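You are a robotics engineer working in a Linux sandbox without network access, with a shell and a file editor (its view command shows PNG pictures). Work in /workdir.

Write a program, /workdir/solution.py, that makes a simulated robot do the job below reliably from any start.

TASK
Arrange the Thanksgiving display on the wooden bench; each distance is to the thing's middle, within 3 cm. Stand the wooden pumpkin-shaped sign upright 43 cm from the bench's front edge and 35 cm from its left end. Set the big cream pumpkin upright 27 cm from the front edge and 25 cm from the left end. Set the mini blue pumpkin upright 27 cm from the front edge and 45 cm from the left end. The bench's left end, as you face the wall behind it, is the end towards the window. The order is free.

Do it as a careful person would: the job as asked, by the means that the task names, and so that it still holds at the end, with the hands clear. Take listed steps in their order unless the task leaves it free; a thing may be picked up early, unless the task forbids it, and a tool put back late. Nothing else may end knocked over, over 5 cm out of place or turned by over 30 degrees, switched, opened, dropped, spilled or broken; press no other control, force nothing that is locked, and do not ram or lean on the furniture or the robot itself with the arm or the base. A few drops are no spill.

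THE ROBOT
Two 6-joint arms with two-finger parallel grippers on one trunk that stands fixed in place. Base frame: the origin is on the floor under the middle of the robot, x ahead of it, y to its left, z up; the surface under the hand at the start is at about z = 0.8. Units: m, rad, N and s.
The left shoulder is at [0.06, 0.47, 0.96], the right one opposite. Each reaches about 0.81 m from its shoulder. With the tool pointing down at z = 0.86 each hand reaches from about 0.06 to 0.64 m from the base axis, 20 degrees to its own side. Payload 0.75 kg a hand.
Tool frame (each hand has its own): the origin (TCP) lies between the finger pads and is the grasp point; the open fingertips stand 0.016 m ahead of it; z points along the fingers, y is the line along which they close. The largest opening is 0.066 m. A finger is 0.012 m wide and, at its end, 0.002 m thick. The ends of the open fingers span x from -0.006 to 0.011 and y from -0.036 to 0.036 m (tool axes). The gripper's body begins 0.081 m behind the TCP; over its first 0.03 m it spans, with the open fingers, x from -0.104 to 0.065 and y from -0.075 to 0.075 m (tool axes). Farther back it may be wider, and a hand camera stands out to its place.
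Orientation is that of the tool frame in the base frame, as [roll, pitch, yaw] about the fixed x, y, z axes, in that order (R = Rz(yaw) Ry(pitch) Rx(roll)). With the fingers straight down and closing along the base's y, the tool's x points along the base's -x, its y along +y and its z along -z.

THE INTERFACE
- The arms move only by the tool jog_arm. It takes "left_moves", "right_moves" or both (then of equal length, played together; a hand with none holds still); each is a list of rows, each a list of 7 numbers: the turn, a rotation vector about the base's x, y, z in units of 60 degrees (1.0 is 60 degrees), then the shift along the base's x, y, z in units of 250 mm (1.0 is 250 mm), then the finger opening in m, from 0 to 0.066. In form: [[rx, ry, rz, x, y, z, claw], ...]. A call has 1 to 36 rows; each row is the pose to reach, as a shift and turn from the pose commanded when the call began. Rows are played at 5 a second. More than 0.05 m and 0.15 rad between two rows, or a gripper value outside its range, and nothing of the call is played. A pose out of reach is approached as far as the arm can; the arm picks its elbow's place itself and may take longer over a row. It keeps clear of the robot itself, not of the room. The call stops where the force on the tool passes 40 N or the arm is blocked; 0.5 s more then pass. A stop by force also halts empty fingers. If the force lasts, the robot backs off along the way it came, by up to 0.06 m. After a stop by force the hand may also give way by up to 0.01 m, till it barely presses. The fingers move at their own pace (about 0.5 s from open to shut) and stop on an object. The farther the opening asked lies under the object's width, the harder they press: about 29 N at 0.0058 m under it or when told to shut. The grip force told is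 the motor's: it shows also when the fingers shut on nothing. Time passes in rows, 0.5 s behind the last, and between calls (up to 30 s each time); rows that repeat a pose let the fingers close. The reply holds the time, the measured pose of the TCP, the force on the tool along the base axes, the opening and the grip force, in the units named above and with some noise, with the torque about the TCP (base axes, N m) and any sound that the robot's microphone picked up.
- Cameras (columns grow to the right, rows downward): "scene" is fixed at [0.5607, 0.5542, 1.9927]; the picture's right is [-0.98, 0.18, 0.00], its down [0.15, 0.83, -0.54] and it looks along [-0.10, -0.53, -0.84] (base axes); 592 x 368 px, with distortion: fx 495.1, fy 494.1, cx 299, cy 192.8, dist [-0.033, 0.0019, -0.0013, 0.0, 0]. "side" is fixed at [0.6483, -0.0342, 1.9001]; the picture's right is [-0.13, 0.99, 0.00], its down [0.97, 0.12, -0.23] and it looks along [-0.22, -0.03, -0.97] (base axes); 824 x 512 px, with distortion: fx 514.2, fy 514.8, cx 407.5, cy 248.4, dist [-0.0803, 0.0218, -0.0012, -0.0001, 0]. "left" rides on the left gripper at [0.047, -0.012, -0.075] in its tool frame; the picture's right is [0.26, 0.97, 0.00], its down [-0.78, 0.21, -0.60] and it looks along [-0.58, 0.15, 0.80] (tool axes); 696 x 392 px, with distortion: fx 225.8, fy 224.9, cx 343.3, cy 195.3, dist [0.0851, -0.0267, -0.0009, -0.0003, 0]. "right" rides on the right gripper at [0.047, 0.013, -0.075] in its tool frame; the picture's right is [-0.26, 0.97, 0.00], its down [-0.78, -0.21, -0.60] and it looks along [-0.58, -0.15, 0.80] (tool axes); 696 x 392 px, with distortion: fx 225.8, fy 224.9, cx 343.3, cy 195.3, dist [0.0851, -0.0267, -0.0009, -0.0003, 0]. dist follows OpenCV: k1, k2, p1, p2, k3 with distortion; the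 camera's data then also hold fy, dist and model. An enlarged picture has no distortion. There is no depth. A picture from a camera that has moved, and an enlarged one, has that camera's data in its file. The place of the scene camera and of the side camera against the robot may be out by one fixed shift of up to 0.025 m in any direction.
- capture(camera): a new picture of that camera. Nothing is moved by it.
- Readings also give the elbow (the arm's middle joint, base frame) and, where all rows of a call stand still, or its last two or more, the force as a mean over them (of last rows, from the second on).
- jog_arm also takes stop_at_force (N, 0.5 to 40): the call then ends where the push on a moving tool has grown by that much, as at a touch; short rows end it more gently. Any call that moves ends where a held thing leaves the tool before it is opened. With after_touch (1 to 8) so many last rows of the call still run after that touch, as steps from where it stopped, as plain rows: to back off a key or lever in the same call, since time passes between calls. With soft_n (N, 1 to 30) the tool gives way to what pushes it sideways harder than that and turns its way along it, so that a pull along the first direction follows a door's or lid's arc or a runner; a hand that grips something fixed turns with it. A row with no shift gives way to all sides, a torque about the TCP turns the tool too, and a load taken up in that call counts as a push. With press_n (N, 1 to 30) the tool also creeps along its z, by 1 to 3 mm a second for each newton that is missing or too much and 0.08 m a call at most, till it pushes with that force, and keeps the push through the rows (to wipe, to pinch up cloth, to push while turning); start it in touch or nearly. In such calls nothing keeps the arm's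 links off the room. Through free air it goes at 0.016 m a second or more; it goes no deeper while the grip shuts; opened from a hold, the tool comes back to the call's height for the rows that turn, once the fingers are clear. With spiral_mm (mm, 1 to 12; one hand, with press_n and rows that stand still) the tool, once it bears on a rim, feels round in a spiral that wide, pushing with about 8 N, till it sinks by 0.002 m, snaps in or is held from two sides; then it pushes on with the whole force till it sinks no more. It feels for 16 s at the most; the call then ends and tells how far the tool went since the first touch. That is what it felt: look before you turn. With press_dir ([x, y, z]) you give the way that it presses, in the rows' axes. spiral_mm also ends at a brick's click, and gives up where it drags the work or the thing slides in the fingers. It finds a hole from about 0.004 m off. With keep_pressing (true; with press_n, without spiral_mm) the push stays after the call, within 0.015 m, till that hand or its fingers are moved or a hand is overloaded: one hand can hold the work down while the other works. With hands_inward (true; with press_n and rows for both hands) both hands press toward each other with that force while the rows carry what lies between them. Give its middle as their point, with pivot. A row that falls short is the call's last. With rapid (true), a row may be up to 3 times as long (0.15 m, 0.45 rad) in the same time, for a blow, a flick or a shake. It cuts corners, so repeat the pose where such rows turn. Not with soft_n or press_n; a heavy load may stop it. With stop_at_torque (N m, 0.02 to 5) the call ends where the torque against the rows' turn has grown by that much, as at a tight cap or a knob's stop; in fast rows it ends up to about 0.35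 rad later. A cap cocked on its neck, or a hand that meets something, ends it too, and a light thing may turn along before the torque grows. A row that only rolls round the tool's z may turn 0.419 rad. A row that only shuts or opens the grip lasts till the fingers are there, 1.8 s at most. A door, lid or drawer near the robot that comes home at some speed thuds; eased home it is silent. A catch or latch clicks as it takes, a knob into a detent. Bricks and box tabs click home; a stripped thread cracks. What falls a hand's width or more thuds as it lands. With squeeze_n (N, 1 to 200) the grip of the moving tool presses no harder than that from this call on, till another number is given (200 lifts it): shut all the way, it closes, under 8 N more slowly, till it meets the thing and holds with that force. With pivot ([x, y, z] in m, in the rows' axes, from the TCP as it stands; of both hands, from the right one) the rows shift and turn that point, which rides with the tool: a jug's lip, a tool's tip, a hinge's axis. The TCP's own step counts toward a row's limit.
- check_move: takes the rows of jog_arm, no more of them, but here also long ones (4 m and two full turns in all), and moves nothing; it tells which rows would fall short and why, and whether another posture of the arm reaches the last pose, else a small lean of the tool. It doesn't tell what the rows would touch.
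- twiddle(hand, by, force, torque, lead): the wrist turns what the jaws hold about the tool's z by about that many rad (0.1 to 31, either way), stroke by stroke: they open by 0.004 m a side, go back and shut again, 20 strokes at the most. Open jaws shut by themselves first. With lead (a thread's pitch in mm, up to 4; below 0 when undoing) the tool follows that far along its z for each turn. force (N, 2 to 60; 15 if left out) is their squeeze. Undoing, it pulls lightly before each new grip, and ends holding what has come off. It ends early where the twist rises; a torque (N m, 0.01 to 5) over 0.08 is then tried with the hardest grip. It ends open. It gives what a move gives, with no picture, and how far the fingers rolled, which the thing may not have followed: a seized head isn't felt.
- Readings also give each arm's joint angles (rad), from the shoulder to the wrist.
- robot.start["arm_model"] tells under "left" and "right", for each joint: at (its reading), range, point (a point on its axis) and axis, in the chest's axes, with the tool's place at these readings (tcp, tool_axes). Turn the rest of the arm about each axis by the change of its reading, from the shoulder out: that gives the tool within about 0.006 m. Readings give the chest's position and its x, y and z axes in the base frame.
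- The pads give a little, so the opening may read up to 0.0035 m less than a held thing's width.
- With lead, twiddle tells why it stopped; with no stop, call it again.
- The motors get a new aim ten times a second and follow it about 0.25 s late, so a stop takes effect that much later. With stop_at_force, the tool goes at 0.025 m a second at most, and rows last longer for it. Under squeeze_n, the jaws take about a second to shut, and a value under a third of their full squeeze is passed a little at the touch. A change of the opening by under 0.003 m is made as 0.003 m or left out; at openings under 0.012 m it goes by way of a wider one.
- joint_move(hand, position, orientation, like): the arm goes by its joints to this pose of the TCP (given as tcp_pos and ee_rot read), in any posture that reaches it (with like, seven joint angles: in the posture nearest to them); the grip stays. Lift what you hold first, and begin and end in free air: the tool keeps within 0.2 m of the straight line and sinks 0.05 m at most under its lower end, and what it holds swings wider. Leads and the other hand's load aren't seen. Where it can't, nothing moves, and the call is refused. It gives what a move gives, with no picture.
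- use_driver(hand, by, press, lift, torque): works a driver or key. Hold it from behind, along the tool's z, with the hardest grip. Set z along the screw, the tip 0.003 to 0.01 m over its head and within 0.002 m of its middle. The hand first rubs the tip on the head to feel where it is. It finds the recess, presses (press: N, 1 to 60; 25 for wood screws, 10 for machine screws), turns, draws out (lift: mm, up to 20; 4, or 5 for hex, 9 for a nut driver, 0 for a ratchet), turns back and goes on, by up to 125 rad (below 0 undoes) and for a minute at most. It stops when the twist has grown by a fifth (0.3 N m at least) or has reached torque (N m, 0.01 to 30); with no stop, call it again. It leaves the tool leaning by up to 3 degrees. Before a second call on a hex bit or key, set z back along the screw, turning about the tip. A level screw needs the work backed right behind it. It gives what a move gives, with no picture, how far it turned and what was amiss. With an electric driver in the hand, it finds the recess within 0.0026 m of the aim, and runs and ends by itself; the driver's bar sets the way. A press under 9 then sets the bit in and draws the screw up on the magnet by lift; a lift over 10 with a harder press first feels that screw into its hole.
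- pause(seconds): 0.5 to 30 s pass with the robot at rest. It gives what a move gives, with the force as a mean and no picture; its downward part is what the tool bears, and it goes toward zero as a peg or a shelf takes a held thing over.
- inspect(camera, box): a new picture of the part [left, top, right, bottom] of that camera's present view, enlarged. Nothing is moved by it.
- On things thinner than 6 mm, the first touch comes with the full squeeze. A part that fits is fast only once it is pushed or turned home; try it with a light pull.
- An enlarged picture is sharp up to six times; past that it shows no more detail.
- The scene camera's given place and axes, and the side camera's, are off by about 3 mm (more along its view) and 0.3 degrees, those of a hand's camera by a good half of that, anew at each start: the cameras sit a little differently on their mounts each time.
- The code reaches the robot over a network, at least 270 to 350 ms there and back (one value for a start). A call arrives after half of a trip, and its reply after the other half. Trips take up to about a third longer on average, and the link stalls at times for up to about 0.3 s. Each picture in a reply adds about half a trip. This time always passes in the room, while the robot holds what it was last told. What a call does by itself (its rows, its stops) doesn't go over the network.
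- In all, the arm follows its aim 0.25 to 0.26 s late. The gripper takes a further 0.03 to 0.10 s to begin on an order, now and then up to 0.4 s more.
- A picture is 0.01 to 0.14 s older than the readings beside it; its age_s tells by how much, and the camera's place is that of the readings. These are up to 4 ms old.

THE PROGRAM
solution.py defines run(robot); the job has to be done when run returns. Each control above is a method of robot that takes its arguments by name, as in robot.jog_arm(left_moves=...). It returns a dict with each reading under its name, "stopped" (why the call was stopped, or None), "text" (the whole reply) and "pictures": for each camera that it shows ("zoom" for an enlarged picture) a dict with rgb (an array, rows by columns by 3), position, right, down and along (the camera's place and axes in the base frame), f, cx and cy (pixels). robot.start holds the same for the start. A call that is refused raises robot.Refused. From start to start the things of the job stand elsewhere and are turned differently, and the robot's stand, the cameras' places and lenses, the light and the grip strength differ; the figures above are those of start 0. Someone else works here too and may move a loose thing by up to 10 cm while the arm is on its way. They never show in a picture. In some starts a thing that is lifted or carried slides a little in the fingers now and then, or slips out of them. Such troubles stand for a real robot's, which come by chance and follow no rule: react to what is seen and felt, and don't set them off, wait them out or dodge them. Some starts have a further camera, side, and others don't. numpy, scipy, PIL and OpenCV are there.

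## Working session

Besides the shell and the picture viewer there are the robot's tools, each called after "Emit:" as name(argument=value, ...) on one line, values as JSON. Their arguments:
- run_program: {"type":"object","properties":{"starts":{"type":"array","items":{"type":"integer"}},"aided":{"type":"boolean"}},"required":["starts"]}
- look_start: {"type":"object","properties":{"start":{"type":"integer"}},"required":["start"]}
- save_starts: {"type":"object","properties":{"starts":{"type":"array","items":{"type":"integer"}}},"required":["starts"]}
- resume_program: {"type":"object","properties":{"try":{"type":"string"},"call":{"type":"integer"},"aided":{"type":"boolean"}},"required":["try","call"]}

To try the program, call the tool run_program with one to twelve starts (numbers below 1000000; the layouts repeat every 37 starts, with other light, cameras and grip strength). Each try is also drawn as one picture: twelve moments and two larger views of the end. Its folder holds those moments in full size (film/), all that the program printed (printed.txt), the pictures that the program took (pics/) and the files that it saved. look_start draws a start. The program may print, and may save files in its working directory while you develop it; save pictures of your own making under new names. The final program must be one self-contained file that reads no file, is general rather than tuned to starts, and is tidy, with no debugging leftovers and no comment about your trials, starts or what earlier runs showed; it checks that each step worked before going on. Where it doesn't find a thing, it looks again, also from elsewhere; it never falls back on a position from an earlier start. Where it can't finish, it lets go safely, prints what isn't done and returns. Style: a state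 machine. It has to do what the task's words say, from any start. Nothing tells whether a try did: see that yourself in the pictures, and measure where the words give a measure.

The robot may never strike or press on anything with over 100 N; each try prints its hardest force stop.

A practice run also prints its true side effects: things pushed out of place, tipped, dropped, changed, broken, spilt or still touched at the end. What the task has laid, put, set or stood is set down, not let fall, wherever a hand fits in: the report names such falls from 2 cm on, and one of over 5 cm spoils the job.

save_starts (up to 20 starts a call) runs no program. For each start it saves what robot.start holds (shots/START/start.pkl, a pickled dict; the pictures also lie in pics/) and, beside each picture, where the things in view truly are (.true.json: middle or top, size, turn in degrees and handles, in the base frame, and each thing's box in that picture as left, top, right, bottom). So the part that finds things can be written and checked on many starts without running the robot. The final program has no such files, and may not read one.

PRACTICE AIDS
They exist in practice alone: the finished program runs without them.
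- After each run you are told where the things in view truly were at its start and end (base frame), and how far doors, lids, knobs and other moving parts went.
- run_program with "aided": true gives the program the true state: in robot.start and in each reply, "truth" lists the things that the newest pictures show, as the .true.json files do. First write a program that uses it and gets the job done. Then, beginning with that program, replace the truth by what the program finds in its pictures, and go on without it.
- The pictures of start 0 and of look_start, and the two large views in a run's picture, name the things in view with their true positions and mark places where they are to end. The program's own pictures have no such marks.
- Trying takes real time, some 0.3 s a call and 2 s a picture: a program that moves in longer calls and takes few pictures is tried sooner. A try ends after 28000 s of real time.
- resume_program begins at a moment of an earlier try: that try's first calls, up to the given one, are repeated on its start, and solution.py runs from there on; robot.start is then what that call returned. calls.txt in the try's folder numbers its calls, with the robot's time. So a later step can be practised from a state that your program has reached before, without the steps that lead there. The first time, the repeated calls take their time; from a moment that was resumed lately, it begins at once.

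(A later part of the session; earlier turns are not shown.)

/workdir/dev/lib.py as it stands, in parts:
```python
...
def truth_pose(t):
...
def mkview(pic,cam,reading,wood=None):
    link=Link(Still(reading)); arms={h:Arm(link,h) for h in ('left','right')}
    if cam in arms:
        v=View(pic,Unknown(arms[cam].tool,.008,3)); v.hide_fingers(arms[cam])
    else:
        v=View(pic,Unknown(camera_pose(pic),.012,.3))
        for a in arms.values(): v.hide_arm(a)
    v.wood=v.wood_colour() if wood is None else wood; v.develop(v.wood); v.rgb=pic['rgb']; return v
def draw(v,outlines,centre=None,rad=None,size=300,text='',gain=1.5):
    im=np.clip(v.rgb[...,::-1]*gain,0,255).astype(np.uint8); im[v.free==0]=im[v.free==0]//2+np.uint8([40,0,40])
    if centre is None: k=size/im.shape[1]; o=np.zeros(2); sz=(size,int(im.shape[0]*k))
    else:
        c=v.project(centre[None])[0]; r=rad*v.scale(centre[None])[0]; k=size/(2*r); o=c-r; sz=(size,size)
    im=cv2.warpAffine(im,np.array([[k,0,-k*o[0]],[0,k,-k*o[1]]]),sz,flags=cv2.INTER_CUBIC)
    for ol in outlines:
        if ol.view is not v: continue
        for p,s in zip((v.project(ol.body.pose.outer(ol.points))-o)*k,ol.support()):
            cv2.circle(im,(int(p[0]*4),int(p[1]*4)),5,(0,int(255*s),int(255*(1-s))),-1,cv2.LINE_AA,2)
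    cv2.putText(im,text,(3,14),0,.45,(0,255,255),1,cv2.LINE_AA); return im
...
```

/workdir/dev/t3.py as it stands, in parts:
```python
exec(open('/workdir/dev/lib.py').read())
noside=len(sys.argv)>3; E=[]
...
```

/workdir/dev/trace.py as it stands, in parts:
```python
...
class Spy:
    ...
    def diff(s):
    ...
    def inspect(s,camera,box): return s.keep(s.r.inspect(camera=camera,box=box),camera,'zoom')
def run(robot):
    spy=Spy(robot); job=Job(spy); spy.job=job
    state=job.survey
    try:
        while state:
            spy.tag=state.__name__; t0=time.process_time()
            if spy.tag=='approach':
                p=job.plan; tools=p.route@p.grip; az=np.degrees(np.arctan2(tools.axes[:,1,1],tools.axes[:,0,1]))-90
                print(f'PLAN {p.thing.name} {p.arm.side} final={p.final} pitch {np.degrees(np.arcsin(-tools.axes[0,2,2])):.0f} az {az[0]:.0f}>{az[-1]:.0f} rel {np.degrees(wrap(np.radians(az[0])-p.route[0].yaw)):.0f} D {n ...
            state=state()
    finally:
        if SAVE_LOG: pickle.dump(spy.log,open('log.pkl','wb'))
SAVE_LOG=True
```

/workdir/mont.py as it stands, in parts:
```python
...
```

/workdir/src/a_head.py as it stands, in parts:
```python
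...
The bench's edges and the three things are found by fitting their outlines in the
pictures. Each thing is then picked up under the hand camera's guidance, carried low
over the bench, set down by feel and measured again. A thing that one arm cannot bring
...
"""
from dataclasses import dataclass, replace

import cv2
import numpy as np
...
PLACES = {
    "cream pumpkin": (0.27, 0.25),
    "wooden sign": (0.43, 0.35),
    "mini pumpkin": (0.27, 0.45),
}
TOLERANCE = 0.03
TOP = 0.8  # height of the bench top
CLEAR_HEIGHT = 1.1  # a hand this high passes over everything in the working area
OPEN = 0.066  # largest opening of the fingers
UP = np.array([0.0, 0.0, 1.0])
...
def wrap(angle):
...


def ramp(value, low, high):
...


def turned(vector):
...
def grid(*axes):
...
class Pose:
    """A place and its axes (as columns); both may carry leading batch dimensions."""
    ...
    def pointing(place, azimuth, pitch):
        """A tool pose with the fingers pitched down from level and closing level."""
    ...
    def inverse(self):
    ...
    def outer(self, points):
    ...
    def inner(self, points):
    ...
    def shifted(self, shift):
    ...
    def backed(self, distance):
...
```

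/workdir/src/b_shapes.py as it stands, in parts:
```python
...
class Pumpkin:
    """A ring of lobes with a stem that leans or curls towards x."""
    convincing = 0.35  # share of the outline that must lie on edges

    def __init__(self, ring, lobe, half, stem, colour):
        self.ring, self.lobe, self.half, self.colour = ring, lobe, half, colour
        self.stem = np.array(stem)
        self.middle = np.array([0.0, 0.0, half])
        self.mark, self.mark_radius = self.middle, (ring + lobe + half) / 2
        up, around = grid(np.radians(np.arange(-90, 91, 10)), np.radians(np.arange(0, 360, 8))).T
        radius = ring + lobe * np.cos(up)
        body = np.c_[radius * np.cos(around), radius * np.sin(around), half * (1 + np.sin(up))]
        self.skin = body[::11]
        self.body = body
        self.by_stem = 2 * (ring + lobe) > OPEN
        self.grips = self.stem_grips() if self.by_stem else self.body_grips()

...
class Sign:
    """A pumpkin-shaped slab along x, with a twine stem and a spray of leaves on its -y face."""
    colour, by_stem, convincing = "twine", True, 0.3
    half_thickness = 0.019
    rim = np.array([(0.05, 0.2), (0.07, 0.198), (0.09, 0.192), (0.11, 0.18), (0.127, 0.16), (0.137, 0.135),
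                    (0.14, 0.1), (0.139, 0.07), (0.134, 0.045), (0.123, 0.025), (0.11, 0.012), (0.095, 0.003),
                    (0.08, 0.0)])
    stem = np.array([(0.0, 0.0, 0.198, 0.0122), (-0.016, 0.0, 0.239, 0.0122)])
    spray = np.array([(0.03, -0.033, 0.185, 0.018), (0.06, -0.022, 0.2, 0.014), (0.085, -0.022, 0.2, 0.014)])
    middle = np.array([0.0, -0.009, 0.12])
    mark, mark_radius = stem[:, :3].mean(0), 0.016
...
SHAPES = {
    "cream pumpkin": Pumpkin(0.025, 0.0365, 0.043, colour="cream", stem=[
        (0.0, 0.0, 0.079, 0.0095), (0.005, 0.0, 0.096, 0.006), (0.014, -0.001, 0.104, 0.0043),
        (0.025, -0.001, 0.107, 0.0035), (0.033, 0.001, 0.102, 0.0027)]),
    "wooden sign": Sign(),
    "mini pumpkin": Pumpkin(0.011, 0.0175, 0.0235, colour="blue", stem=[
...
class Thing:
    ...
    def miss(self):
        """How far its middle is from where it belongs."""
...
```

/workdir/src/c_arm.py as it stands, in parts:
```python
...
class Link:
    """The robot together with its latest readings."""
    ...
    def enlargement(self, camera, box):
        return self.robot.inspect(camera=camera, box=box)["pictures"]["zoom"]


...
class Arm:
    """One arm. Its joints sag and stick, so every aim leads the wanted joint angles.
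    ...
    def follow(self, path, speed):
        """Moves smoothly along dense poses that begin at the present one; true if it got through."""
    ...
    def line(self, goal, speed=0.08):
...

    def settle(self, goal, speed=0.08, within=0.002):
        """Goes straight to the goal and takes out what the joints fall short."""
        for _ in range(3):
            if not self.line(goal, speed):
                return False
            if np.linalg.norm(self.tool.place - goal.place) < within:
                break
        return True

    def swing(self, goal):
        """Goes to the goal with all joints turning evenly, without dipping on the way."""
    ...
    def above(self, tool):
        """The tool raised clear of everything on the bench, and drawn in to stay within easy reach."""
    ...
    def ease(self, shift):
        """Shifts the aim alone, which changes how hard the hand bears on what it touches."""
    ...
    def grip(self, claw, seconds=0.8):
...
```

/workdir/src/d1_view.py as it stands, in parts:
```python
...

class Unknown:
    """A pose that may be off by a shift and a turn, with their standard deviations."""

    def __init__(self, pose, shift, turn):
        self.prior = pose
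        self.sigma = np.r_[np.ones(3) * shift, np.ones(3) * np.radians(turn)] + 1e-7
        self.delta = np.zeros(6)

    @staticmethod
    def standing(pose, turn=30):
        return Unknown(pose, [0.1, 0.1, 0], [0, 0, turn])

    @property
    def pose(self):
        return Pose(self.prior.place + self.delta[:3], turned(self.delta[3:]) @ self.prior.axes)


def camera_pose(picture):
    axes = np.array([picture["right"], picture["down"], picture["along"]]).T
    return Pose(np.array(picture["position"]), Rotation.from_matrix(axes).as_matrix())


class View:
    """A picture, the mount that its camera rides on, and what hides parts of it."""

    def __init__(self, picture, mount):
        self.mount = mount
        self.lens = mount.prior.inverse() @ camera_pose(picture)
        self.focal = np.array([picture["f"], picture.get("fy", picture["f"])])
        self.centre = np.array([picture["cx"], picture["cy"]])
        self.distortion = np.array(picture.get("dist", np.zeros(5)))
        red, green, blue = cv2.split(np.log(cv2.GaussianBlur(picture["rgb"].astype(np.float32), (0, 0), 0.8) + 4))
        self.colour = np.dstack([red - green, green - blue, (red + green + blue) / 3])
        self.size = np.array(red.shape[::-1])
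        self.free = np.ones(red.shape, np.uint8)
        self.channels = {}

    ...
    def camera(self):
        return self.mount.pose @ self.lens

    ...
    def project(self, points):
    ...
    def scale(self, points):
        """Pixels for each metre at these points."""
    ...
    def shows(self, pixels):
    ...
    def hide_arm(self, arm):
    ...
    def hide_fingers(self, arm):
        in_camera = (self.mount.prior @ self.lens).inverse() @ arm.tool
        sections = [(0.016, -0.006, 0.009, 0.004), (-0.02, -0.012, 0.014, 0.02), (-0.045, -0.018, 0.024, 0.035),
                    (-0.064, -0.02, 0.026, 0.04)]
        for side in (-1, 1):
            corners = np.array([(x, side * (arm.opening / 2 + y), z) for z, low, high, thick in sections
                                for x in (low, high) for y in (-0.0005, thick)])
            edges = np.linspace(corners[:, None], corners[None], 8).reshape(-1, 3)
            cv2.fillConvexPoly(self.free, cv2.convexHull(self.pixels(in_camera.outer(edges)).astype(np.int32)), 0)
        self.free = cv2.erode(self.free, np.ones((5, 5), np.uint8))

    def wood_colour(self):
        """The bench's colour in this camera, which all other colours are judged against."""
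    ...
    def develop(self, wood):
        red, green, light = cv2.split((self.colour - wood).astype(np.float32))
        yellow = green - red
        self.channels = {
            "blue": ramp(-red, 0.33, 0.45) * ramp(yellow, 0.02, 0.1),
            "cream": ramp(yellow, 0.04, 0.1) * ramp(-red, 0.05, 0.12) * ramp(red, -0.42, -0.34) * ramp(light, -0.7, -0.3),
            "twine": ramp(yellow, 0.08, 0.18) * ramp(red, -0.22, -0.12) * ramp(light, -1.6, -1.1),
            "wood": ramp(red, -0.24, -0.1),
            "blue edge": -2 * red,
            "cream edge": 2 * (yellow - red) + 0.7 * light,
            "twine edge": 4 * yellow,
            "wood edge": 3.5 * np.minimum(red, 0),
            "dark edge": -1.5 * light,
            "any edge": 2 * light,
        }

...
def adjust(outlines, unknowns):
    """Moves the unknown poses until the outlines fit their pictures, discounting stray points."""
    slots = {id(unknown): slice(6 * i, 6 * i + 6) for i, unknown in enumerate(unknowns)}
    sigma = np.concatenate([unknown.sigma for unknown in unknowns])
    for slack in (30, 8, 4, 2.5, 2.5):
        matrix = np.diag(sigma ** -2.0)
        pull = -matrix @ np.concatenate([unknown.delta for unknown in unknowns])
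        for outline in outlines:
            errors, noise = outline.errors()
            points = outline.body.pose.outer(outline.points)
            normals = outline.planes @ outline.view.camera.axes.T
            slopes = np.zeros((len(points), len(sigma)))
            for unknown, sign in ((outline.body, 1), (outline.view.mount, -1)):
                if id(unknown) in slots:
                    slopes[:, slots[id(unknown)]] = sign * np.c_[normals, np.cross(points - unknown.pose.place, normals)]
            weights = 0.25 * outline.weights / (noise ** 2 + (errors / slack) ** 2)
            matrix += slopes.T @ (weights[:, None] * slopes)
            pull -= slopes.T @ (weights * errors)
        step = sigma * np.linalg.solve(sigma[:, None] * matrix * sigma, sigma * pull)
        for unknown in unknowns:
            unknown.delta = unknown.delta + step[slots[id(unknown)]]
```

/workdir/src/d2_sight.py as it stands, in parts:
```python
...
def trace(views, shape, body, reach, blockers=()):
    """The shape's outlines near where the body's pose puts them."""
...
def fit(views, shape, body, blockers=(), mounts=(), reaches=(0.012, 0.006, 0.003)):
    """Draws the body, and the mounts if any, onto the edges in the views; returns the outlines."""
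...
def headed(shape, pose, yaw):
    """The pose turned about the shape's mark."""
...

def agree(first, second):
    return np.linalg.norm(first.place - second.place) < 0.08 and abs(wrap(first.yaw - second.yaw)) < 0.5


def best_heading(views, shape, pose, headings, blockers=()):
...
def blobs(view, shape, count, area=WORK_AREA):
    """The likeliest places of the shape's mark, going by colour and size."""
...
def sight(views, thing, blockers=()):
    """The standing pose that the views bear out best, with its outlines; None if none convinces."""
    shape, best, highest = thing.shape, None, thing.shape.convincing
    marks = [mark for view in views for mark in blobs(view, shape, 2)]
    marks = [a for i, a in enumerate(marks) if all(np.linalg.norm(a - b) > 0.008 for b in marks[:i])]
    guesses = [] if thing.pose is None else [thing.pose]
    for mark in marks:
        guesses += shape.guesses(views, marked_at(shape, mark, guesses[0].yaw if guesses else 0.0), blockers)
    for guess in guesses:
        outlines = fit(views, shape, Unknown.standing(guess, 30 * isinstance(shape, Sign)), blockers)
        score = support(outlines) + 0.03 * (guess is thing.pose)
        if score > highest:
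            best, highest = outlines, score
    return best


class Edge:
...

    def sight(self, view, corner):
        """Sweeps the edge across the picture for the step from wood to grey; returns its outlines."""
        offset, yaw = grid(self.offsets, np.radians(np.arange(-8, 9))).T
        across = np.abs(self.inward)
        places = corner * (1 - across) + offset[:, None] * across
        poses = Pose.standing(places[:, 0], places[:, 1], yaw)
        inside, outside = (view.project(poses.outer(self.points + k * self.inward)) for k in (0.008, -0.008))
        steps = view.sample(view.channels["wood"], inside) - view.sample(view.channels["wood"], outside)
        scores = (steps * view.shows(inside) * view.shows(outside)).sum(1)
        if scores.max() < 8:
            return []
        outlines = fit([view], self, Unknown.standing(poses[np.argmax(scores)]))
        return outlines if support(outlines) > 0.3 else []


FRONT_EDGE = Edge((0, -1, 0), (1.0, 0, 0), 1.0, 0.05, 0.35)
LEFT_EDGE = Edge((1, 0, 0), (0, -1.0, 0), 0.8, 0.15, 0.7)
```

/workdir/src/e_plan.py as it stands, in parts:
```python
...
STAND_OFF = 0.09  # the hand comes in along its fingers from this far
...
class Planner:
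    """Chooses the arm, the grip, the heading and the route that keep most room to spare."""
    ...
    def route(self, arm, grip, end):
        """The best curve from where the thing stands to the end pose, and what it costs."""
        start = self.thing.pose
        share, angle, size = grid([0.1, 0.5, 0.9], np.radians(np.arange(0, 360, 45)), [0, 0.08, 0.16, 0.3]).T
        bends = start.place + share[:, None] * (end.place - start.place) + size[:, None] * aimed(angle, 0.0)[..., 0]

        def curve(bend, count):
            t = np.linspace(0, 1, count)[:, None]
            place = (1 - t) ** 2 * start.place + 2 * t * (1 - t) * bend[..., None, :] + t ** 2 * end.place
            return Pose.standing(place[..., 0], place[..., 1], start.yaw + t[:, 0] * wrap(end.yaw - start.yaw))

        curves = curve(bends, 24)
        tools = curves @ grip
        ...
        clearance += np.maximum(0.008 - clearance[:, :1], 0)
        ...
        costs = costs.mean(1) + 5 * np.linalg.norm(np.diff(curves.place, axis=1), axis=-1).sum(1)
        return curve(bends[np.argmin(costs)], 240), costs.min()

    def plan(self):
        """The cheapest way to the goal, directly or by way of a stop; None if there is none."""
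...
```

View /workdir/pics/z.png

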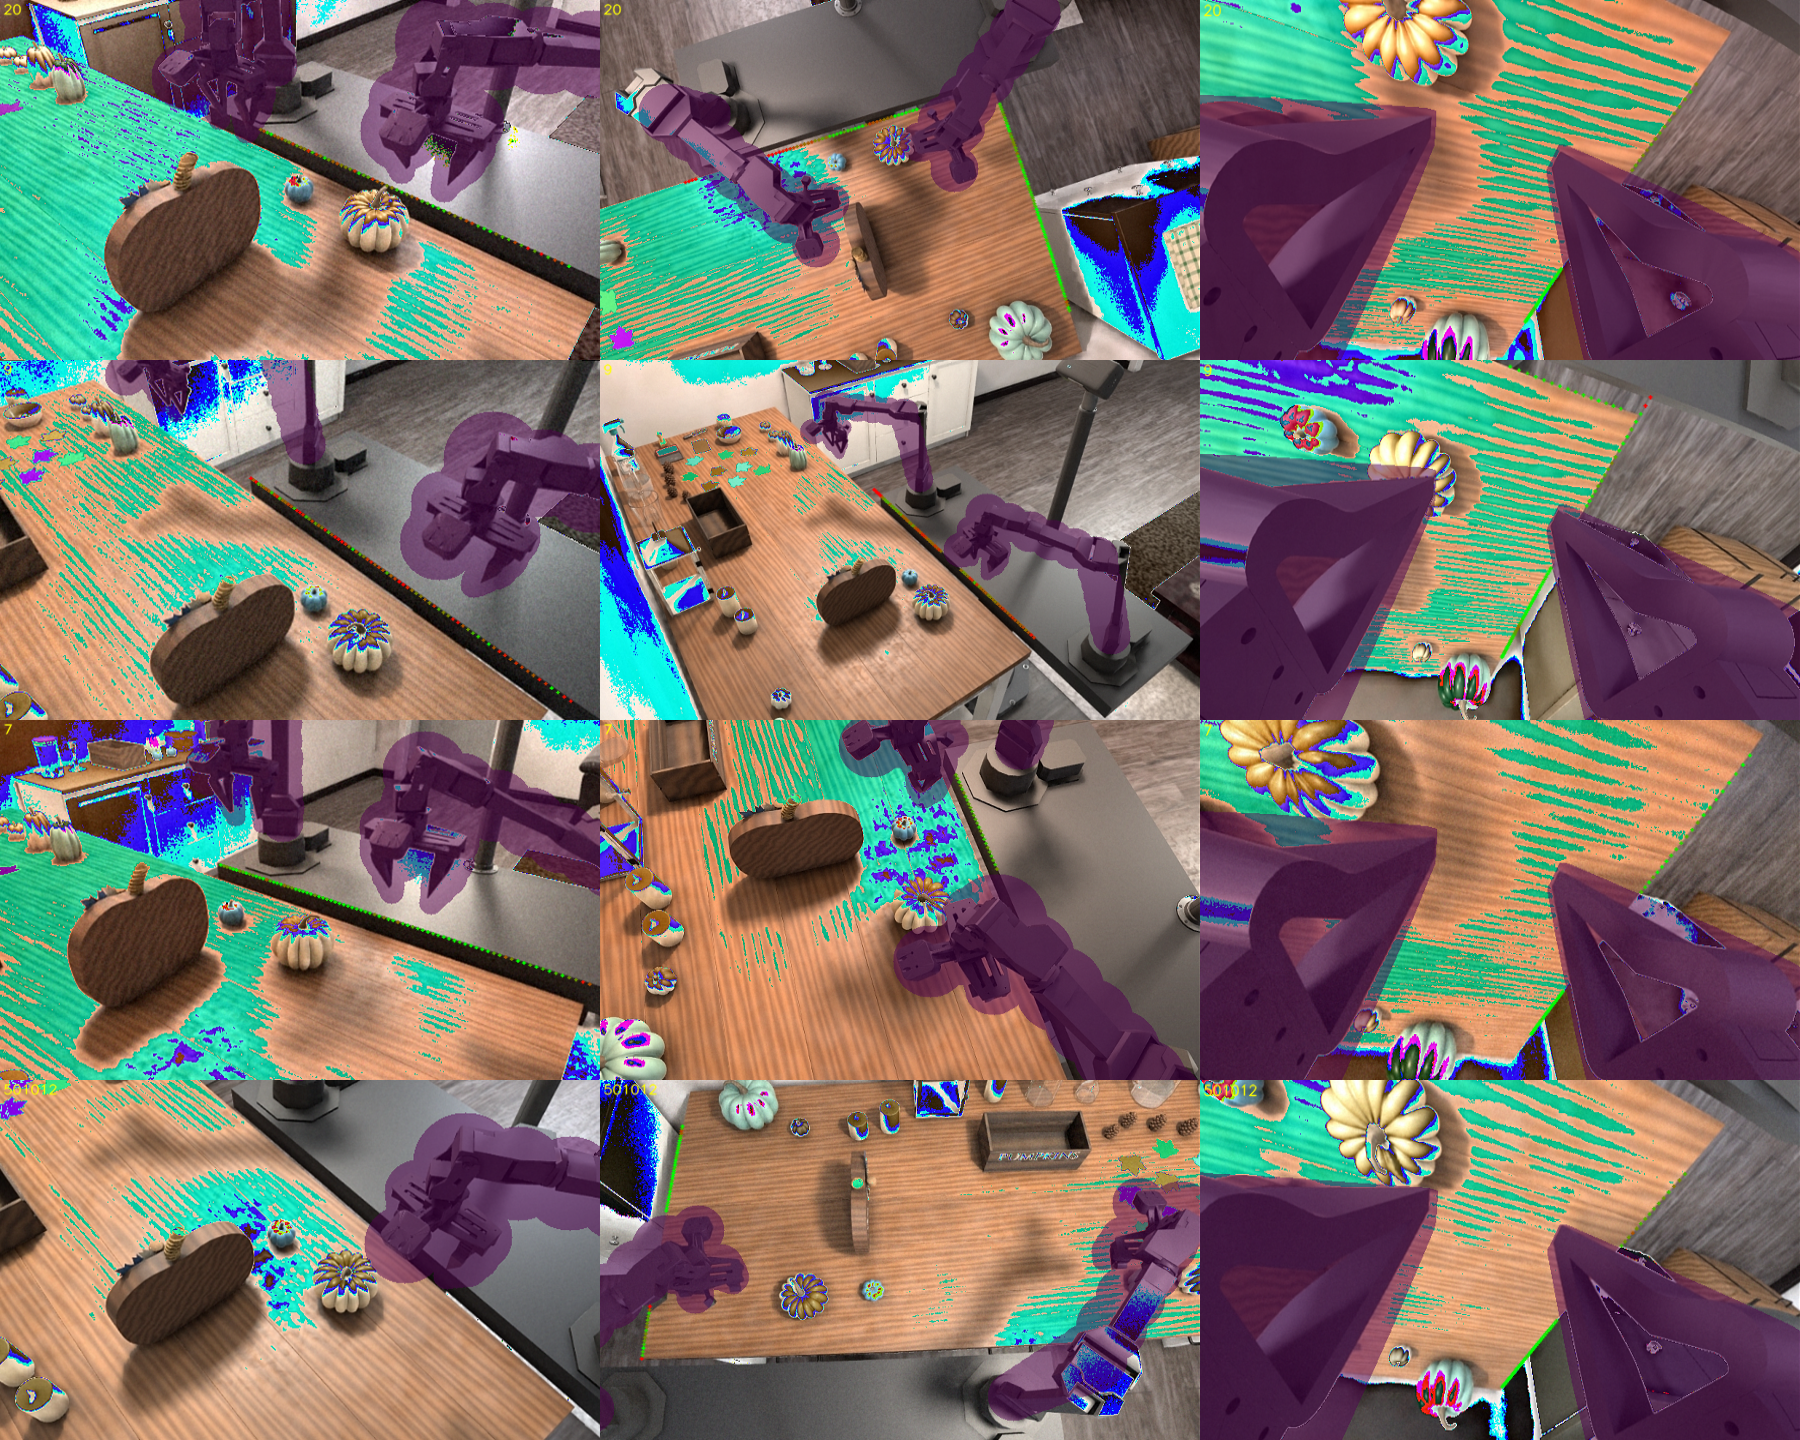

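```bash
cd /workdir && python3 - <<'EOF'
p='/workdir/src/d1_view.py'; s=open(p).read()
s=s.replace('''"wood": ramp(red, -0.24, -0.1),''','''"wood": ramp(red, -0.26, -0.08) * ramp(light, -1.1, -0.45),''').replace('''            "wood edge": 3.5 * np.minimum(red, 0),\n''','')
open(p,'w').write(s)
p='/workdir/src/d2_sight.py'; s=open(p).read()
s=s.replace('"wood edge"','"wood"')
open(p,'w').write(s)
p='/workdir/dev/lib.py'; s=open(p).read()
s=s.replace("v.rgb[...,::-1]*gain","v.rgb[...,::-1]*float(gain)")
open(p,'w').write(s)
EOF
python3 dev/t3.py 0 60 & python3 dev/t3.py 0 60 n > /tmp/ns.txt; wait; echo NOSIDE; tail -14 /tmp/ns.txt
```

```text
0 xxx .xx xxx xx. xxx corner [1.2 7.8] yaw -0.1 c [ 2.7 -3.5] w [ 5.1 -1.6] y-0 m [ 3.2 -3.9] 0.9s
1 xx. .xx xxx xx. xxx corner [ 2.1 -1.2] yaw -0.3 c [1.9 3.3] w [4.1 5.5] y0 m [2.2 2.6] 0.8s
2 xxx .xx .xx xx. xxx corner [-12.8   3.3] yaw -0.2 c [ 1.5 -2.3] w [ 2.2 -2.2] y-0 m [ 1.9 -2.2] 0.7s
3 xxx .xx xxx xx. xx. corner [ 7.3 -2. ] yaw -0.2 c [ 1.7 -0.7] w [ 2.8 -0.7] y-0 m [ 0.5 -2.1] 0.7s
4 xxx .xx xxx xx. xx. corner [-1.6  1.7] yaw -0.3 c [ 2.3 -1.7] w [ 3.  -1.4] y-0 m [ 2.8 -3.4] 0.7s
5 xxx .xx xxx xx. xx. corner [-4.3 14.2] yaw -0.0 c [ 2.6 -3. ] w [ 5.1 -2.8] y0 m [ 3.3 -4.5] 0.8s
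17 xx. .xx xxx xx. xxx corner [  0.7 -11.6] yaw -0.3 c [2.5 3.9] w [6.4 9.8] y0 m [2.9 3.9] 0.8s
19 no bench
37 xxx .xx xx. xx. xxx corner [4.4 8.3] yaw 0.3 c [ 0.6 -5.2] w [-0.1 -8. ] y-1 m [ 0.5 -4. ] 0.7s
1008 x.x ..x xxx xx. xxx corner [-4.8 -9.6] yaw -0.6 c [0.5 9.6] w [ 4.8 10.4] y-0 m [3. 7.] 0.7s
901018 x.. xxx xxx x.. xx. corner [ 3.3 -4.2] yaw -0.1 c [0.5 4.4] w [-1.4  9.5] y-180 m [0.9 5.7] 0.7s
mean [ 0.5 -1.6  1.6 -0.1  3.3  1.4  1.9 -0.9] 
std [6.  7.2 1.1 2.6 2.3 3.8 1.3 2.9] 
max [12.8 16.7  4.3  9.6  7.3 10.4  4.7  8. ]
NOSIDE
1007 no bench
1008 xx .x xx x. xx corner [-3.6 -8.1] yaw -0.6 c [0.4 8.4] w [ 4. 10.] y-0 m [2.9 7.4] 0.4s
501010 x. .x xx x. xx corner [ -4.  -28.7] yaw 0.1 c [ 0.  19.5] w [ 1.3 17.9] y0 m [ 0.4 17.4] 0.5s
501011 x. .x xx x. xx corner [  4.4 -28. ] yaw -0.4 c [-1.  24.2] w [ 2.7 25.2] y-0 m [ 1.6 23.1] 0.4s
501012 x. .x xx x. xx corner [ -6.2 -21.4] yaw -0.7 c [ 3.7 16.9] w [ 6.2 18.4] y-0 m [ 4.2 15.4] 0.4s
501013 x. .x xx x. xx corner [ 0.7 -9.3] yaw 0.0 c [-0.6 14.4] w [ 0.6 12. ] y-0 m [ 0.1 12.8] 0.4s
501014 x. .x xx x. x. corner [  0.1 -15.5] yaw 0.2 c [ 0.6 12.2] w [4.6 8.9] y0 m [1.7 8.2] 0.4s
901016 x. .x xx x. xx corner [ 12.  -20.3] yaw -0.4 c [ 0.  18.7] w [ 3.1 19.9] y-0 m [ 2.1 17.6] 0.4s
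901017 x. .x xx x. xx corner [ -6.7 -26.4] yaw -0.2 c [ 4.8 18.2] w [ 4.8 18.7] y-0 m [ 3.2 17.5] 0.4s
901018 x. xx xx x. x. corner [1.9 3.9] yaw -0.2 c [1.3 1.1] w [0.2 5.4] y-180 m [1.2 2. ] 0.4s
901019 x. .x xx x. xx corner [ -0.9 -24.1] yaw -0.5 c [ 3.4 18.4] w [ 6.5 16.7] y-0 m [ 3.8 14.7] 0.4s
mean [ 0.6 -7.   1.8  7.   4.3  7.5  2.7  5.3] 
std [ 5.2 13.6  2.9  9.4  3.6  9.8  3.2  9.6] 
max [14.  32.4 13.5 29.1 19.4 30.3 16.7 26.6]
```

```bash
cd /workdir && python3 - <<'EOF'
p='/workdir/src/d1_view.py'; s=open(p).read()
a=s.index("class Unknown:"); b=s.index("        self.focal =")
s=s[:a]+'''class Unknown:
    """A pose that may be off by a shift (m) and by a turn (degrees) about a pivot."""

    def __init__(self, pose, shift, turn, pivot=None):
        self.prior = pose
        self.pivot = pose.place if pivot is None else pivot
        self.sigma = np.r_[np.ones(3) * shift, np.ones(3) * np.radians(turn)] + 1e-7
        self.error = np.zeros(6)

    @staticmethod
    def standing(pose, turn=30):
        return Unknown(pose, [0.1, 0.1, 0], [0, 0, turn])

    def shared_with(self, pose, pivot):
        """Another pose that is off by the very same error."""
        twin = Unknown(pose, 0, 0, pivot)
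        twin.sigma, twin.error = self.sigma, self.error
        return twin

    @property
    def pose(self):
        turn = turned(self.error[3:])
        return Pose(self.pivot + self.error[:3] + turn @ (self.prior.place - self.pivot), turn @ self.prior.axes)


def camera_pose(picture):
    axes = np.array([picture["right"], picture["down"], picture["along"]]).T
    return Pose(np.array(picture["position"]), Rotation.from_matrix(axes).as_matrix())


class View:
    """A picture, the uncertain pose of its camera, and what hides parts of it."""

    def __init__(self, picture, mount):
        self.mount = mount
'''+s[b:]
s=s.replace("return self.mount.pose @ self.lens","return self.mount.pose")
s=s.replace("(self.mount.prior @ self.lens).inverse() @ arm.tool","self.mount.prior.inverse() @ arm.tool")
s=s.replace("slots = {id(unknown): slice","slots = {id(unknown.error): slice").replace("unknown.delta for unknown","unknown.error for unknown")
s=s.replace('''                if id(unknown) in slots:
                    slopes[:, slots[id(unknown)]] = sign * np.c_[normals, np.cross(points - unknown.pose.place, normals)]
''','''                if id(unknown.error) in slots:
                    levers = points - unknown.pivot - unknown.error[:3]
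                    slopes[:, slots[id(unknown.error)]] = sign * np.c_[normals, np.cross(levers, normals)]
''')
s=s.replace("unknown.delta = unknown.delta + step[slots[id(unknown)]]","unknown.error += step[slots[id(unknown.error)]]")
open(p,'w').write(s)

p='/workdir/src/d2_sight.py'; s=open(p).read()
s=s.replace('''def agree(first, second):
    return np.linalg.norm(first.place - second.place) < 0.08 and abs(wrap(first.yaw - second.yaw)) < 0.5
''','''def agree(first, second, distance):
    return np.linalg.norm(first.place - second.place) < distance and abs(wrap(first.yaw - second.yaw)) < 0.5
''')
s=s.replace("Unknown.standing(guess, 30 * isinstance(shape, Sign))","Unknown.standing(guess, shape.shows_heading * 30)")
open(p,'w').write(s)

p='/workdir/src/b_shapes.py'; s=open(p).read()
s=s.replace('''    convincing = 0.35  # share of the outline that must lie on edges
''','''    convincing = 0.35  # share of the outline that must lie on edges
    shows_heading = False
''').replace('''colour, by_stem, convincing = "twine", True, 0.3''','''colour, convincing, by_stem, shows_heading = "twine", 0.3, True, True
    extent = 0.17''').replace("        self.body = body\n","        self.body, self.extent = body, 1.5 * (ring + lobe)\n")
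open(p,'w').write(s)

p='/workdir/dev/lib.py'; s=open(p).read()
s=s.replace("Unknown(arms[cam].tool,.008,3)","Unknown(camera_pose(pic),.008,3,arms[cam].tool.place)")
open(p,'w').write(s)

p='/workdir/src/c_arm.py'; s=open(p).read()
s=s.replace('''        return self.robot.inspect(camera=camera, box=box)["pictures"]["zoom"]
''','''        return self.robot.inspect(camera=camera, box=[int(value) for value in box])["pictures"]["zoom"]
''')
open(p,'w').write(s)
EOF
cat > src/d3_eyes.py <<'EOF'


# -------------------------------------------------------------------------------- eyes

ALL_ROUND = np.radians(np.arange(0, 360, 8))


class Eyes:
    """Keeps the poses of the bench and the things up to date, in the frame of the fixed cameras."""

    def __init__(self, link, arms, things):
        self.link, self.arms, self.things = link, arms, things
        pictures = link.reading["pictures"]
        self.mounts = {name: Unknown(camera_pose(pictures[name]), 0.012, 0.3)
                       for name in ("scene", "side") if name in pictures}
        self.wood = {}
        self.views = {}  # the latest view of each fixed camera
        self.bench = None

    def developed(self, camera, view):
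        if camera not in self.wood:
            self.wood[camera] = view.wood_colour()
        view.develop(self.wood[camera])
        return view

    def fixed_view(self, camera, picture):
        mount = self.mounts[camera]
        view = View(picture, mount.shared_with(camera_pose(picture), mount.pivot))
        for arm in self.arms:
            view.hide_arm(arm)
        return self.developed(camera, view)

    def fixed_views(self):
        self.views = {camera: self.fixed_view(camera, self.link.picture(camera)) for camera in self.mounts}
        return list(self.views.values())

    def enlarged_views(self, thing):
        middle, views = thing.pose.outer(thing.shape.middle[None]), []
        for camera, view in self.views.items():
            centre, half = view.project(middle), thing.shape.extent * view.scale(middle)
            if view.shows(centre).all():
                box = np.vstack([centre - half, centre + half]).clip(0, view.size)
                views.append(self.fixed_view(camera, self.link.enlargement(camera, box.ravel())))
        return views

    def hand_view(self, arm, hand=None):
        """A view from the hand, which is off by the given unknown or else by one of its own."""
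        picture = self.link.picture(arm.side)
        hand = hand or Unknown(arm.tool, 0.012, 3)
        view = View(picture, hand.shared_with(camera_pose(picture), arm.tool.place))
        view.hide_fingers(arm)
        return self.developed(arm.side, view)

    def blockers(self, thing):
        return [(other.shape.distance, other.pose) for other in self.things
                if other is not thing and other.pose is not None]

    def survey(self, hand_views):
        """Fits cameras, bench and things to each other; true if both edges were found."""
        views = self.fixed_views() + hand_views
        sightings = {edge: [edge.sight(view) for view in views] for edge in (FRONT_EDGE, LEFT_EDGE)}
        if not all(any(found) for found in sightings.values()):
            return False
        front, left = (next(filter(None, found))[0].body.pose for found in sightings.values())
        bodies = dict.fromkeys(sightings, Unknown.standing(Pose.standing(front.place[0], left.place[1], 0.0), 3))
        for thing in self.things:
            found = [outlines for outlines in (sight([view], thing) for view in views) if outlines]
            if found:
                pose = max(found, key=support)[0].body.pose
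                sightings[thing.shape] = [outlines for outlines in found if agree(outlines[0].body.pose, pose, 0.08)]
                bodies[thing.shape] = Unknown.standing(pose, thing.shape.shows_heading * 30)
        unknowns = list(dict.fromkeys([*bodies.values(), *(view.mount for view in views)]))
        adjust([replace(outline, body=bodies[shape]) for shape, found in sightings.items()
                for outlines in found for outline in outlines], unknowns)
        for reach in (0.006, 0.003):
            adjust([outline for shape, body in bodies.items() for outline in trace(views, shape, body, reach)], unknowns)
        self.bench = bodies[FRONT_EDGE].pose
        return True

    def look(self):
        """Finds the things with the fixed cameras; true if one is not where it was."""
        views, moved = self.fixed_views(), False
        for thing in self.things:
            outlines = sight(views, thing, self.blockers(thing))
            thing.seen = bool(outlines)
            if outlines:
                moved |= thing.pose is None or not agree(outlines[0].body.pose, thing.pose, 0.015)
                thing.pose = outlines[0].body.pose
        return moved

    def look_from(self, arm):
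        """Looks with a hand's camera for the things that the fixed cameras miss."""
        view = self.hand_view(arm)
        known = [(edge.sight(view), self.bench) for edge in (FRONT_EDGE, LEFT_EDGE)]
        known += [(sight([view], thing), thing.pose) for thing in self.things if thing.seen]
        adjust([replace(outline, body=Unknown(pose, 0, 0)) for outlines, pose in known for outline in outlines or []
                if abs(wrap(outline.body.pose.yaw - pose.yaw)) < 0.5], [view.mount])
        for thing in self.things:
            outlines = not thing.seen and sight([view], thing, self.blockers(thing))
            if outlines:
                thing.seen = True
                if thing.pose is None or not agree(outlines[0].body.pose, thing.pose, TOLERANCE):
                    thing.pose = outlines[0].body.pose

    def study(self, thing):
        """Finds which way the stem points, in enlarged pictures."""
        views = self.enlarged_views(thing) if thing.shape.by_stem else []
        shape, blockers = thing.shape, self.blockers(thing)
        if views:
            pose = thing.pose if shape.shows_heading else best_heading(views, shape, thing.pose, ALL_ROUND, blockers)
            guesses = pose, headed(shape, pose, pose.yaw + np.pi)
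            outlines = max((fit(views, shape, Unknown.standing(guess), blockers) for guess in guesses), key=support)
            if support(outlines) > shape.convincing:
                thing.pose = outlines[0].body.pose


class Guide:
    """Follows one thing from the hand's way in until it is let go.

    A hand truly lies a centimetre or two and some degrees from where it reads. That error
    is measured against the thing, and taken out of every pose that the arm is sent to.
    """

    def __init__(self, eyes, arm, thing, grip):
        self.eyes, self.arm, self.thing, self.shape = eyes, arm, thing, thing.shape
        self.grip = grip  # the tool's pose in the thing's axes
        self.hand = Unknown(arm.tool, 0.012, 3.5)
        self.body = Unknown(thing.pose, [0.003, 0.003, 0], [0, 0, 2 if self.shape.shows_heading else 0])
        self.views = []

    @property
    def tool(self):
        tool = self.arm.tool
        return self.hand.shared_with(tool, tool.place).pose

    def aim(self, pose):
        """What the arm must read for the hand to have its grip on the thing at this pose."""
        tool = pose @ self.grip
        return Pose(tool.place - self.hand.error[:3], turned(-self.hand.error[3:]) @ tool.axes)

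    def pick_out(self, view):
        """Shifts the hand's error so that the thing falls on its picture; false if it is elsewhere."""
        expected = self.body.pose.outer(self.shape.mark[None])[0]
        around = expected[:2] + grid(*[np.arange(-0.07, 0.07, 0.002)] * 2)
        marks = [mark for mark in blobs(view, self.shape, 2, around) if np.linalg.norm(mark - expected) < 0.05]
        fits = [fit([view], self.shape, Unknown(self.body.pose.shifted(mark - expected), 0.012, 0)) for mark in marks]
        best = max(fits, key=support, default=[])
        if support(best) < 0.25:
            return False
        self.hand.error[:3] -= best[0].body.pose.place - self.body.pose.place
        if self.shape.by_stem and not self.shape.shows_heading:
            self.body = Unknown(best_heading([view], self.shape, self.body.pose, ALL_ROUND), [0.003, 0.003, 0], [0, 0, 10])
        return True

    def look_ahead(self):
        """Measures the hand against the standing thing; false if that is not where it should be."""
        view = self.eyes.hand_view(self.arm, self.hand)
        if not self.views and not self.pick_out(view):
            return False
        self.views.append(view)
        outlines = fit(self.views, self.shape, self.body, mounts=[self.hand], reaches=(0.008, 0.004, 0.002, 0.002))
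        return support([outline for outline in outlines if outline.view is view]) > 0.25

    def look_at_load(self):
        """Measures the held thing in the fingers and over the bench; returns its pose."""
        tool, lean = self.tool, 3 if self.shape.shows_heading else 0.5
        body = Unknown(tool @ self.grip.inverse(), 0.004, lean, tool.place)
        if support(fit([self.eyes.hand_view(self.arm, self.hand)], self.shape, body)) > 0.25:
            self.grip = body.pose.inverse() @ tool
        body = Unknown(tool @ self.grip.inverse(), 0.006, lean, tool.place)
        if support(fit(self.eyes.fixed_views(), self.shape, body, self.eyes.blockers(self.thing))) > 0.3:
            self.hand.error += body.error
        return self.tool @ self.grip.inverse()
EOF
python3 - <<'EOF'
p='/workdir/src/d2_sight.py'; s=open(p).read()
s=s.replace("def sight(self, view, corner):","def sight(self, view):").replace("places = corner * (1 - across)","places = np.array([0.2, 0.3, TOP]) * (1 - across)")
open(p,'w').write(s)
EOF
cat > src/f_job.py <<'EOF'


# ----------------------------------------------------------------------- state machine

class Job:
    """Each state does one step, checks it, and returns the next state."""
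    GOOD_ENOUGH = 0.016  # a thing measured farther than this from its place is moved again
    LIFT = 0.014  # things are carried so low that a slip does no harm
    LEAN = np.radians(2.5)
    MAX_TRIES = 10
    # Places (x, y) with azimuth and pitch from which the left hand's camera overlooks the bench.
    LOOKOUTS = [((0.24, 0.2), -15, 90), ((0.36, 0.15), -25, 72), ((0.52, 0.12), -30, 60)]

    def __init__(self, robot):
        self.link = Link(robot)
        self.arms = [Arm(self.link, side) for side in ("left", "right")]
        self.things = [Thing(name, SHAPES[name]) for name in PLACES]
        self.eyes = Eyes(self.link, self.arms, self.things)
        self.plan = self.guide = None

    def run(self):
        state = self.survey
        while state:
            state = state()

    def holding(self):
        low, high = self.plan.thing.shape.grips.held
        return low < self.plan.arm.opening < high

    def lookouts(self, arm):
        """Brings the hand to one lookout after the other."""
        arm.grip(OPEN, 0.4)
        for (x, y), azimuth, pitch in self.LOOKOUTS:
            place = np.array([x, y * arm.outward, CLEAR_HEIGHT + 0.02])
            if arm.swing(Pose.pointing(place, azimuth * arm.outward, pitch)):
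                yield

    def survey(self):
        left, right = self.arms
        right.swing(right.rest)
        views = [self.eyes.hand_view(left) for _ in islice(self.lookouts(left), 2)]
        left.swing(left.rest)
        if not self.eyes.survey(views):
            return self.finish
        for thing in self.things:
            from_front, from_left = PLACES[thing.name]
            thing.goal = self.eyes.bench.outer(np.array([[from_front, -from_left, 0.0]]))[0]
        return self.inspect

    def inspect(self):
        self.eyes.look()
        return self.choose if all(thing.seen for thing in self.things) else self.search

    def search(self):
        for arm in self.arms:
            if not all(thing.seen for thing in self.things):
                for _ in self.lookouts(arm):
                    self.eyes.look_from(arm)
                    if all(thing.seen for thing in self.things):
                        break
                arm.swing(arm.rest)
        return self.choose

    def choose(self):
        for thing in self.things:
            if thing.seen and thing.miss > self.GOOD_ENOUGH and thing.tries < self.MAX_TRIES:
                self.eyes.study(thing)
                self.plan = Planner(self.arms, self.eyes.bench, thing, self.things).plan()
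                if self.plan:
                    thing.tries += 1
                    return self.approach
        return self.finish

    def approach(self):
        arm, thing = self.plan.arm, self.plan.thing
        near = (thing.pose @ self.plan.grip).backed(STAND_OFF)
        arm.grip(thing.shape.grips.wide, 0.4)
        if not arm.swing(arm.above(near)) or self.eyes.look():
            return self.park
        return self.align if arm.line(near, 0.1) and not self.eyes.look() else self.rise

    def align(self):
        arm, thing = self.plan.arm, self.plan.thing
        guide = self.guide = Guide(self.eyes, arm, thing, self.plan.grip)
        if not guide.look_ahead():
            return self.rise
        if not agree(guide.body.pose, thing.pose, 0.03):
            thing.pose = guide.body.pose
            return self.rise
        for back in (0.05, 0.025):
            if not arm.line(guide.aim(guide.body.pose).backed(back), 0.06) or not guide.look_ahead():
                return self.withdraw
        return self.take if arm.settle(guide.aim(guide.body.pose), 0.04, 0.0025) else self.withdraw

    def take(self):
        arm, guide = self.plan.arm, self.guide
        if not guide.look_ahead():
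            return self.withdraw
        if np.linalg.norm(guide.aim(guide.body.pose).place - arm.tool.place) > 0.003:
            arm.settle(guide.aim(guide.body.pose), 0.03, 0.0025)
        guide.grip = guide.body.pose.inverse() @ guide.tool
        arm.grip(self.plan.thing.shape.grips.tight, 1.2)
        return self.lift if self.holding() else self.release

    def steer(self, pose, within):
        """Brings the held thing upright to the pose, going by the cameras; false if it is lost."""
        arm, guide = self.plan.arm, self.guide
        for _ in range(3):
            if not arm.line(guide.aim(pose), 0.04) or not self.holding():
                return False
            now = guide.look_at_load()
            if np.linalg.norm(now.place - pose.place) < within and now.tilt < self.LEAN:
                break
        return True

    def lift(self):
        arm = self.plan.arm
        if not arm.line(arm.tool.shifted((0.008 + self.plan.thing.shape.grips.sag) * UP), 0.03):
            return self.set_down
        self.guide.look_at_load()
        return self.carry if self.steer(self.guide.body.pose.shifted(self.LIFT * UP), 0.008) else self.set_down

    def carry(self):
        arm, guide, route = self.plan.arm, self.guide, self.plan.route.shifted(self.LIFT * UP)
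        run = np.r_[0, np.cumsum(np.linalg.norm(np.diff(route.place, axis=0), axis=1) + 0.1 * np.abs(wrap(np.diff(route.yaw))))]
        legs = int(run[-1] / 0.08) + 1
        for leg in np.split(np.arange(len(run)), np.searchsorted(run, run[-1] * np.arange(1, legs) / legs)):
            if not arm.join(guide.aim(route[leg]), 0.06) or not self.holding():
                return self.set_down
            guide.look_at_load()
        self.steer(route[-1].shifted(-0.006 * UP), 0.005)
        return self.set_down

    def set_down(self):
        arm, sag = self.plan.arm, self.plan.thing.shape.grips.sag
        if self.holding():
            tool, short = arm.tool, 0.0
            for _ in range(7):
                height = arm.tool.place[2] - 0.006
                arm.line(tool.shifted((height - tool.place[2]) * UP), 0.02)
                short += arm.tool.place[2] - height
                if short > sag + 0.005 and self.guide.look_at_load().place[2] < TOP + 0.007 or short > 0.02:
                    break
            arm.ease((short - sag) * UP)
        return self.release

    def release(self):
        arm, thing = self.plan.arm, self.plan.thing
        pose = self.guide.tool @ self.guide.grip.inverse()
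        thing.pose = Pose.standing(pose.place[0], pose.place[1], pose.yaw)
        arm.grip(thing.shape.grips.wide, 1.6)
        return self.withdraw

    def withdraw(self):
        arm = self.plan.arm
        arm.line(arm.tool.backed(STAND_OFF).shifted(0.01 * UP), 0.06)
        return self.rise

    def rise(self):
        arm = self.plan.arm
        arm.line(arm.above(arm.tool), 0.12)
        return self.park

    def park(self):
        self.plan.arm.swing(self.plan.arm.rest)
        return self.inspect

    def finish(self):
        for thing in self.things:
            print(thing.name, thing.seen and round(thing.miss, 3))


def run(robot):
    Job(robot).run()
EOF
python3 - <<'EOF'
p='/workdir/src/a_head.py'; s=open(p).read()
s=s.replace("from dataclasses import dataclass, replace\n","from dataclasses import dataclass, replace\nfrom itertools import islice\n")
open(p,'w').write(s)
p='/workdir/src/c_arm.py'; s=open(p).read()
s=s.replace('''    def settle(self''','''    def join(self, path, speed):
        """Follows a path that begins near the present pose, easing onto it on the way."""
        tool, start = self.tool, path[0]
        path = path[np.linspace(0, len(path.place) - 1, 200).round().astype(int)]
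        fade = np.linspace(1, 0, 200)[:, None] ** 2
        twist = Rotation.from_matrix(tool.axes @ start.axes.T).as_rotvec()
        return self.follow(Pose(path.place + fade * (tool.place - start.place), turned(fade * twist) @ path.axes), speed)

    def settle(self''')
s=s.replace('''        tool, start = self.tool, path[0]
        path = path[np.linspace(0, len(path.place) - 1, 200).round().astype(int)]
        fade = np.linspace(1, 0, 200)[:, None] ** 2
''','''        tool, start = self.tool, path[0]
        fade = np.linspace(1, 0, len(path.place))[:, None] ** 2
''')
open(p,'w').write(s)
p='/workdir/src/e_plan.py'; s=open(p).read()
s=s.replace("curve(bends[np.argmin(costs)], 240)","curve(bends[np.argmin(costs)], 1000)")
open(p,'w').write(s)
p='/workdir/dev/trace.py'; s=open(p).read()
s=s.replace('''def run(robot):
''','''def vs(spy,thing,pose):
    k=thing.name.split()[0]
    if k not in spy.T: return ''
    t=spy.T[k]; tp=truth_pose(t); dz=t['centre'][2]-{'cream':.856,'mini':.830,'wooden':.922}[k]
    mid=pose.outer(thing.shape.middle[None])[0]-tp.outer(thing.shape.middle[None])[0]-dz*UP
    return f"est-true {np.round(mid*1e3).astype(int)} yaw {np.degrees(wrap(pose.yaw-tp.yaw)):.0f} z {(pose.place[2]-TOP)*1e3:.0f}/{dz*1e3:.0f} tilt {np.degrees(pose.tilt):.0f}/{t['tilt']:.0f}"
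_support=support; SUP=[]
def support(o):
    SUP.append(_support(o)); return SUP[-1]
def hook(cls,name,after):
    f=getattr(cls,name)
    def g(self,*a,**k):
        r=f(self,*a,**k); after(self,r,*a); return r
    setattr(cls,name,g)
def err(g): return f"E {np.round(g.hand.error[:3]*1e3).astype(int)} {np.round(np.degrees(g.hand.error[3:]),1)}"
hook(Guide,'look_ahead',lambda g,r: print('     ahead',r,f'{SUP[-1]:.2f}',err(g),vs(g.eyes.link.robot,g.thing,g.body.pose),'off',np.round(g.arm.tool.inner(g.aim(g.body.pose).place)*1e3,1)))
hook(Guide,'look_at_load',lambda g,r: print('     load',f'{SUP[-2]:.2f} {SUP[-1]:.2f}',err(g),vs(g.eyes.link.robot,g.thing,r),'grip',np.round(g.grip.place*1e3).astype(int)))
def looked(e,r,*a):
    print('     look',r,' | '.join(f"{t.name[0]} {'' if t.seen else 'UNSEEN'} {vs(e.link.robot,t,t.pose)[9:].split(' z')[0] if t.pose else ''}" for t in e.things))
hook(Eyes,'look',looked); hook(Eyes,'look_from',looked)
hook(Eyes,'study',lambda e,r,t: print('     study',t.name,f'{SUP[-1]:.2f}',vs(e.link.robot,t,t.pose)))
hook(Eyes,'survey',lambda e,r,*a: print('     survey',r,r and (e.bench.place[:2],round(np.degrees(e.bench.yaw),1)),e.link.robot.T.get('decorating',{}).get('centre',[0,0])[1]+1.01))
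def run(robot):
''').replace("spy=Spy(robot); job","spy=Spy(robot)\n    if NO_SIDE: spy.start={**spy.start,'pictures':{k:v for k,v in spy.start['pictures'].items() if k!='side'}}\n    job").replace("SAVE_LOG=True","SAVE_LOG=True\nNO_SIDE=False")
s=s.replace("        if SAVE_LOG:","        print('\\n'*60+' '*3000+'END')\n        if SAVE_LOG:")
open(p,'w').write(s)
EOF
dev/build.sh trace
```

```text
1322 solution.py
```

Emit:
run_program(starts=[1], aided=true)

```text
start 1: the program ran to its end; ended at 755 s after 329 calls; force stops 0; side effects: none; picture: runs/010_start1/film.png
truly, at the start (base frame, m): wooden pumpkin sign middle [0.637, -0.164, 0.922], turned 0.0 degrees; decorating bench middle [0.666, -0.54, 0.4], turned 0.0 degrees; cream pumpkin middle [0.321, 0.02, 0.856], turned -36.0 degrees; mini pumpkin middle [0.34, -0.174, 0.83], turned 137.0 degrees; tall foam gourd middle [0.35, -0.9, 0.869], turned 0.0 degrees; tall foam gourd middle [0.35, -1.051, 0.869], turned 0.0 degrees; left bench drawer middle [0.407, 0.073, 0.669], slid to 0.0 (shut 0.0, open 0.36); fabric maple leaf middle [0.515, -0.963, 0.8], its own corners [[0.556, -0.949, 0.8], [0.478, -0.939, 0.8], [0.469, -0.983, 0.8], [0.554, -0.994, 0.8]], 100% lying open
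truly, at the end (base frame, m): wooden pumpkin sign middle [0.637, -0.164, 0.922], turned 0.0 degrees; decorating bench middle [0.666, -0.54, 0.4], turned 0.0 degrees; cream pumpkin middle [0.477, 0.219, 0.856], turned -27.0 degrees; mini pumpkin middle [0.34, -0.174, 0.83], turned 137.0 degrees; tall foam gourd middle [0.35, -0.9, 0.869], turned 0.0 degrees
truly, parts that move: left bench drawer slides from 0 (shut) to 360 (open) mm: 0 at the start, 0 to 0 on the way, 0 at the end
                                                                                                                                                                                                                                                                                                                                                                                                                                                                                                                                                                                                                                                                                                                                                                                                                                                                                                                                                                                                                                                                                                                                                                                                                                                                                                                                                                                                                                                                                                                                                                                                                                                                                                                                                                                                                                                                                                                                                                                   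                                                                                                                                                                                                                                                                                                                                                                                                                                                                                                                                                                                                             END
```

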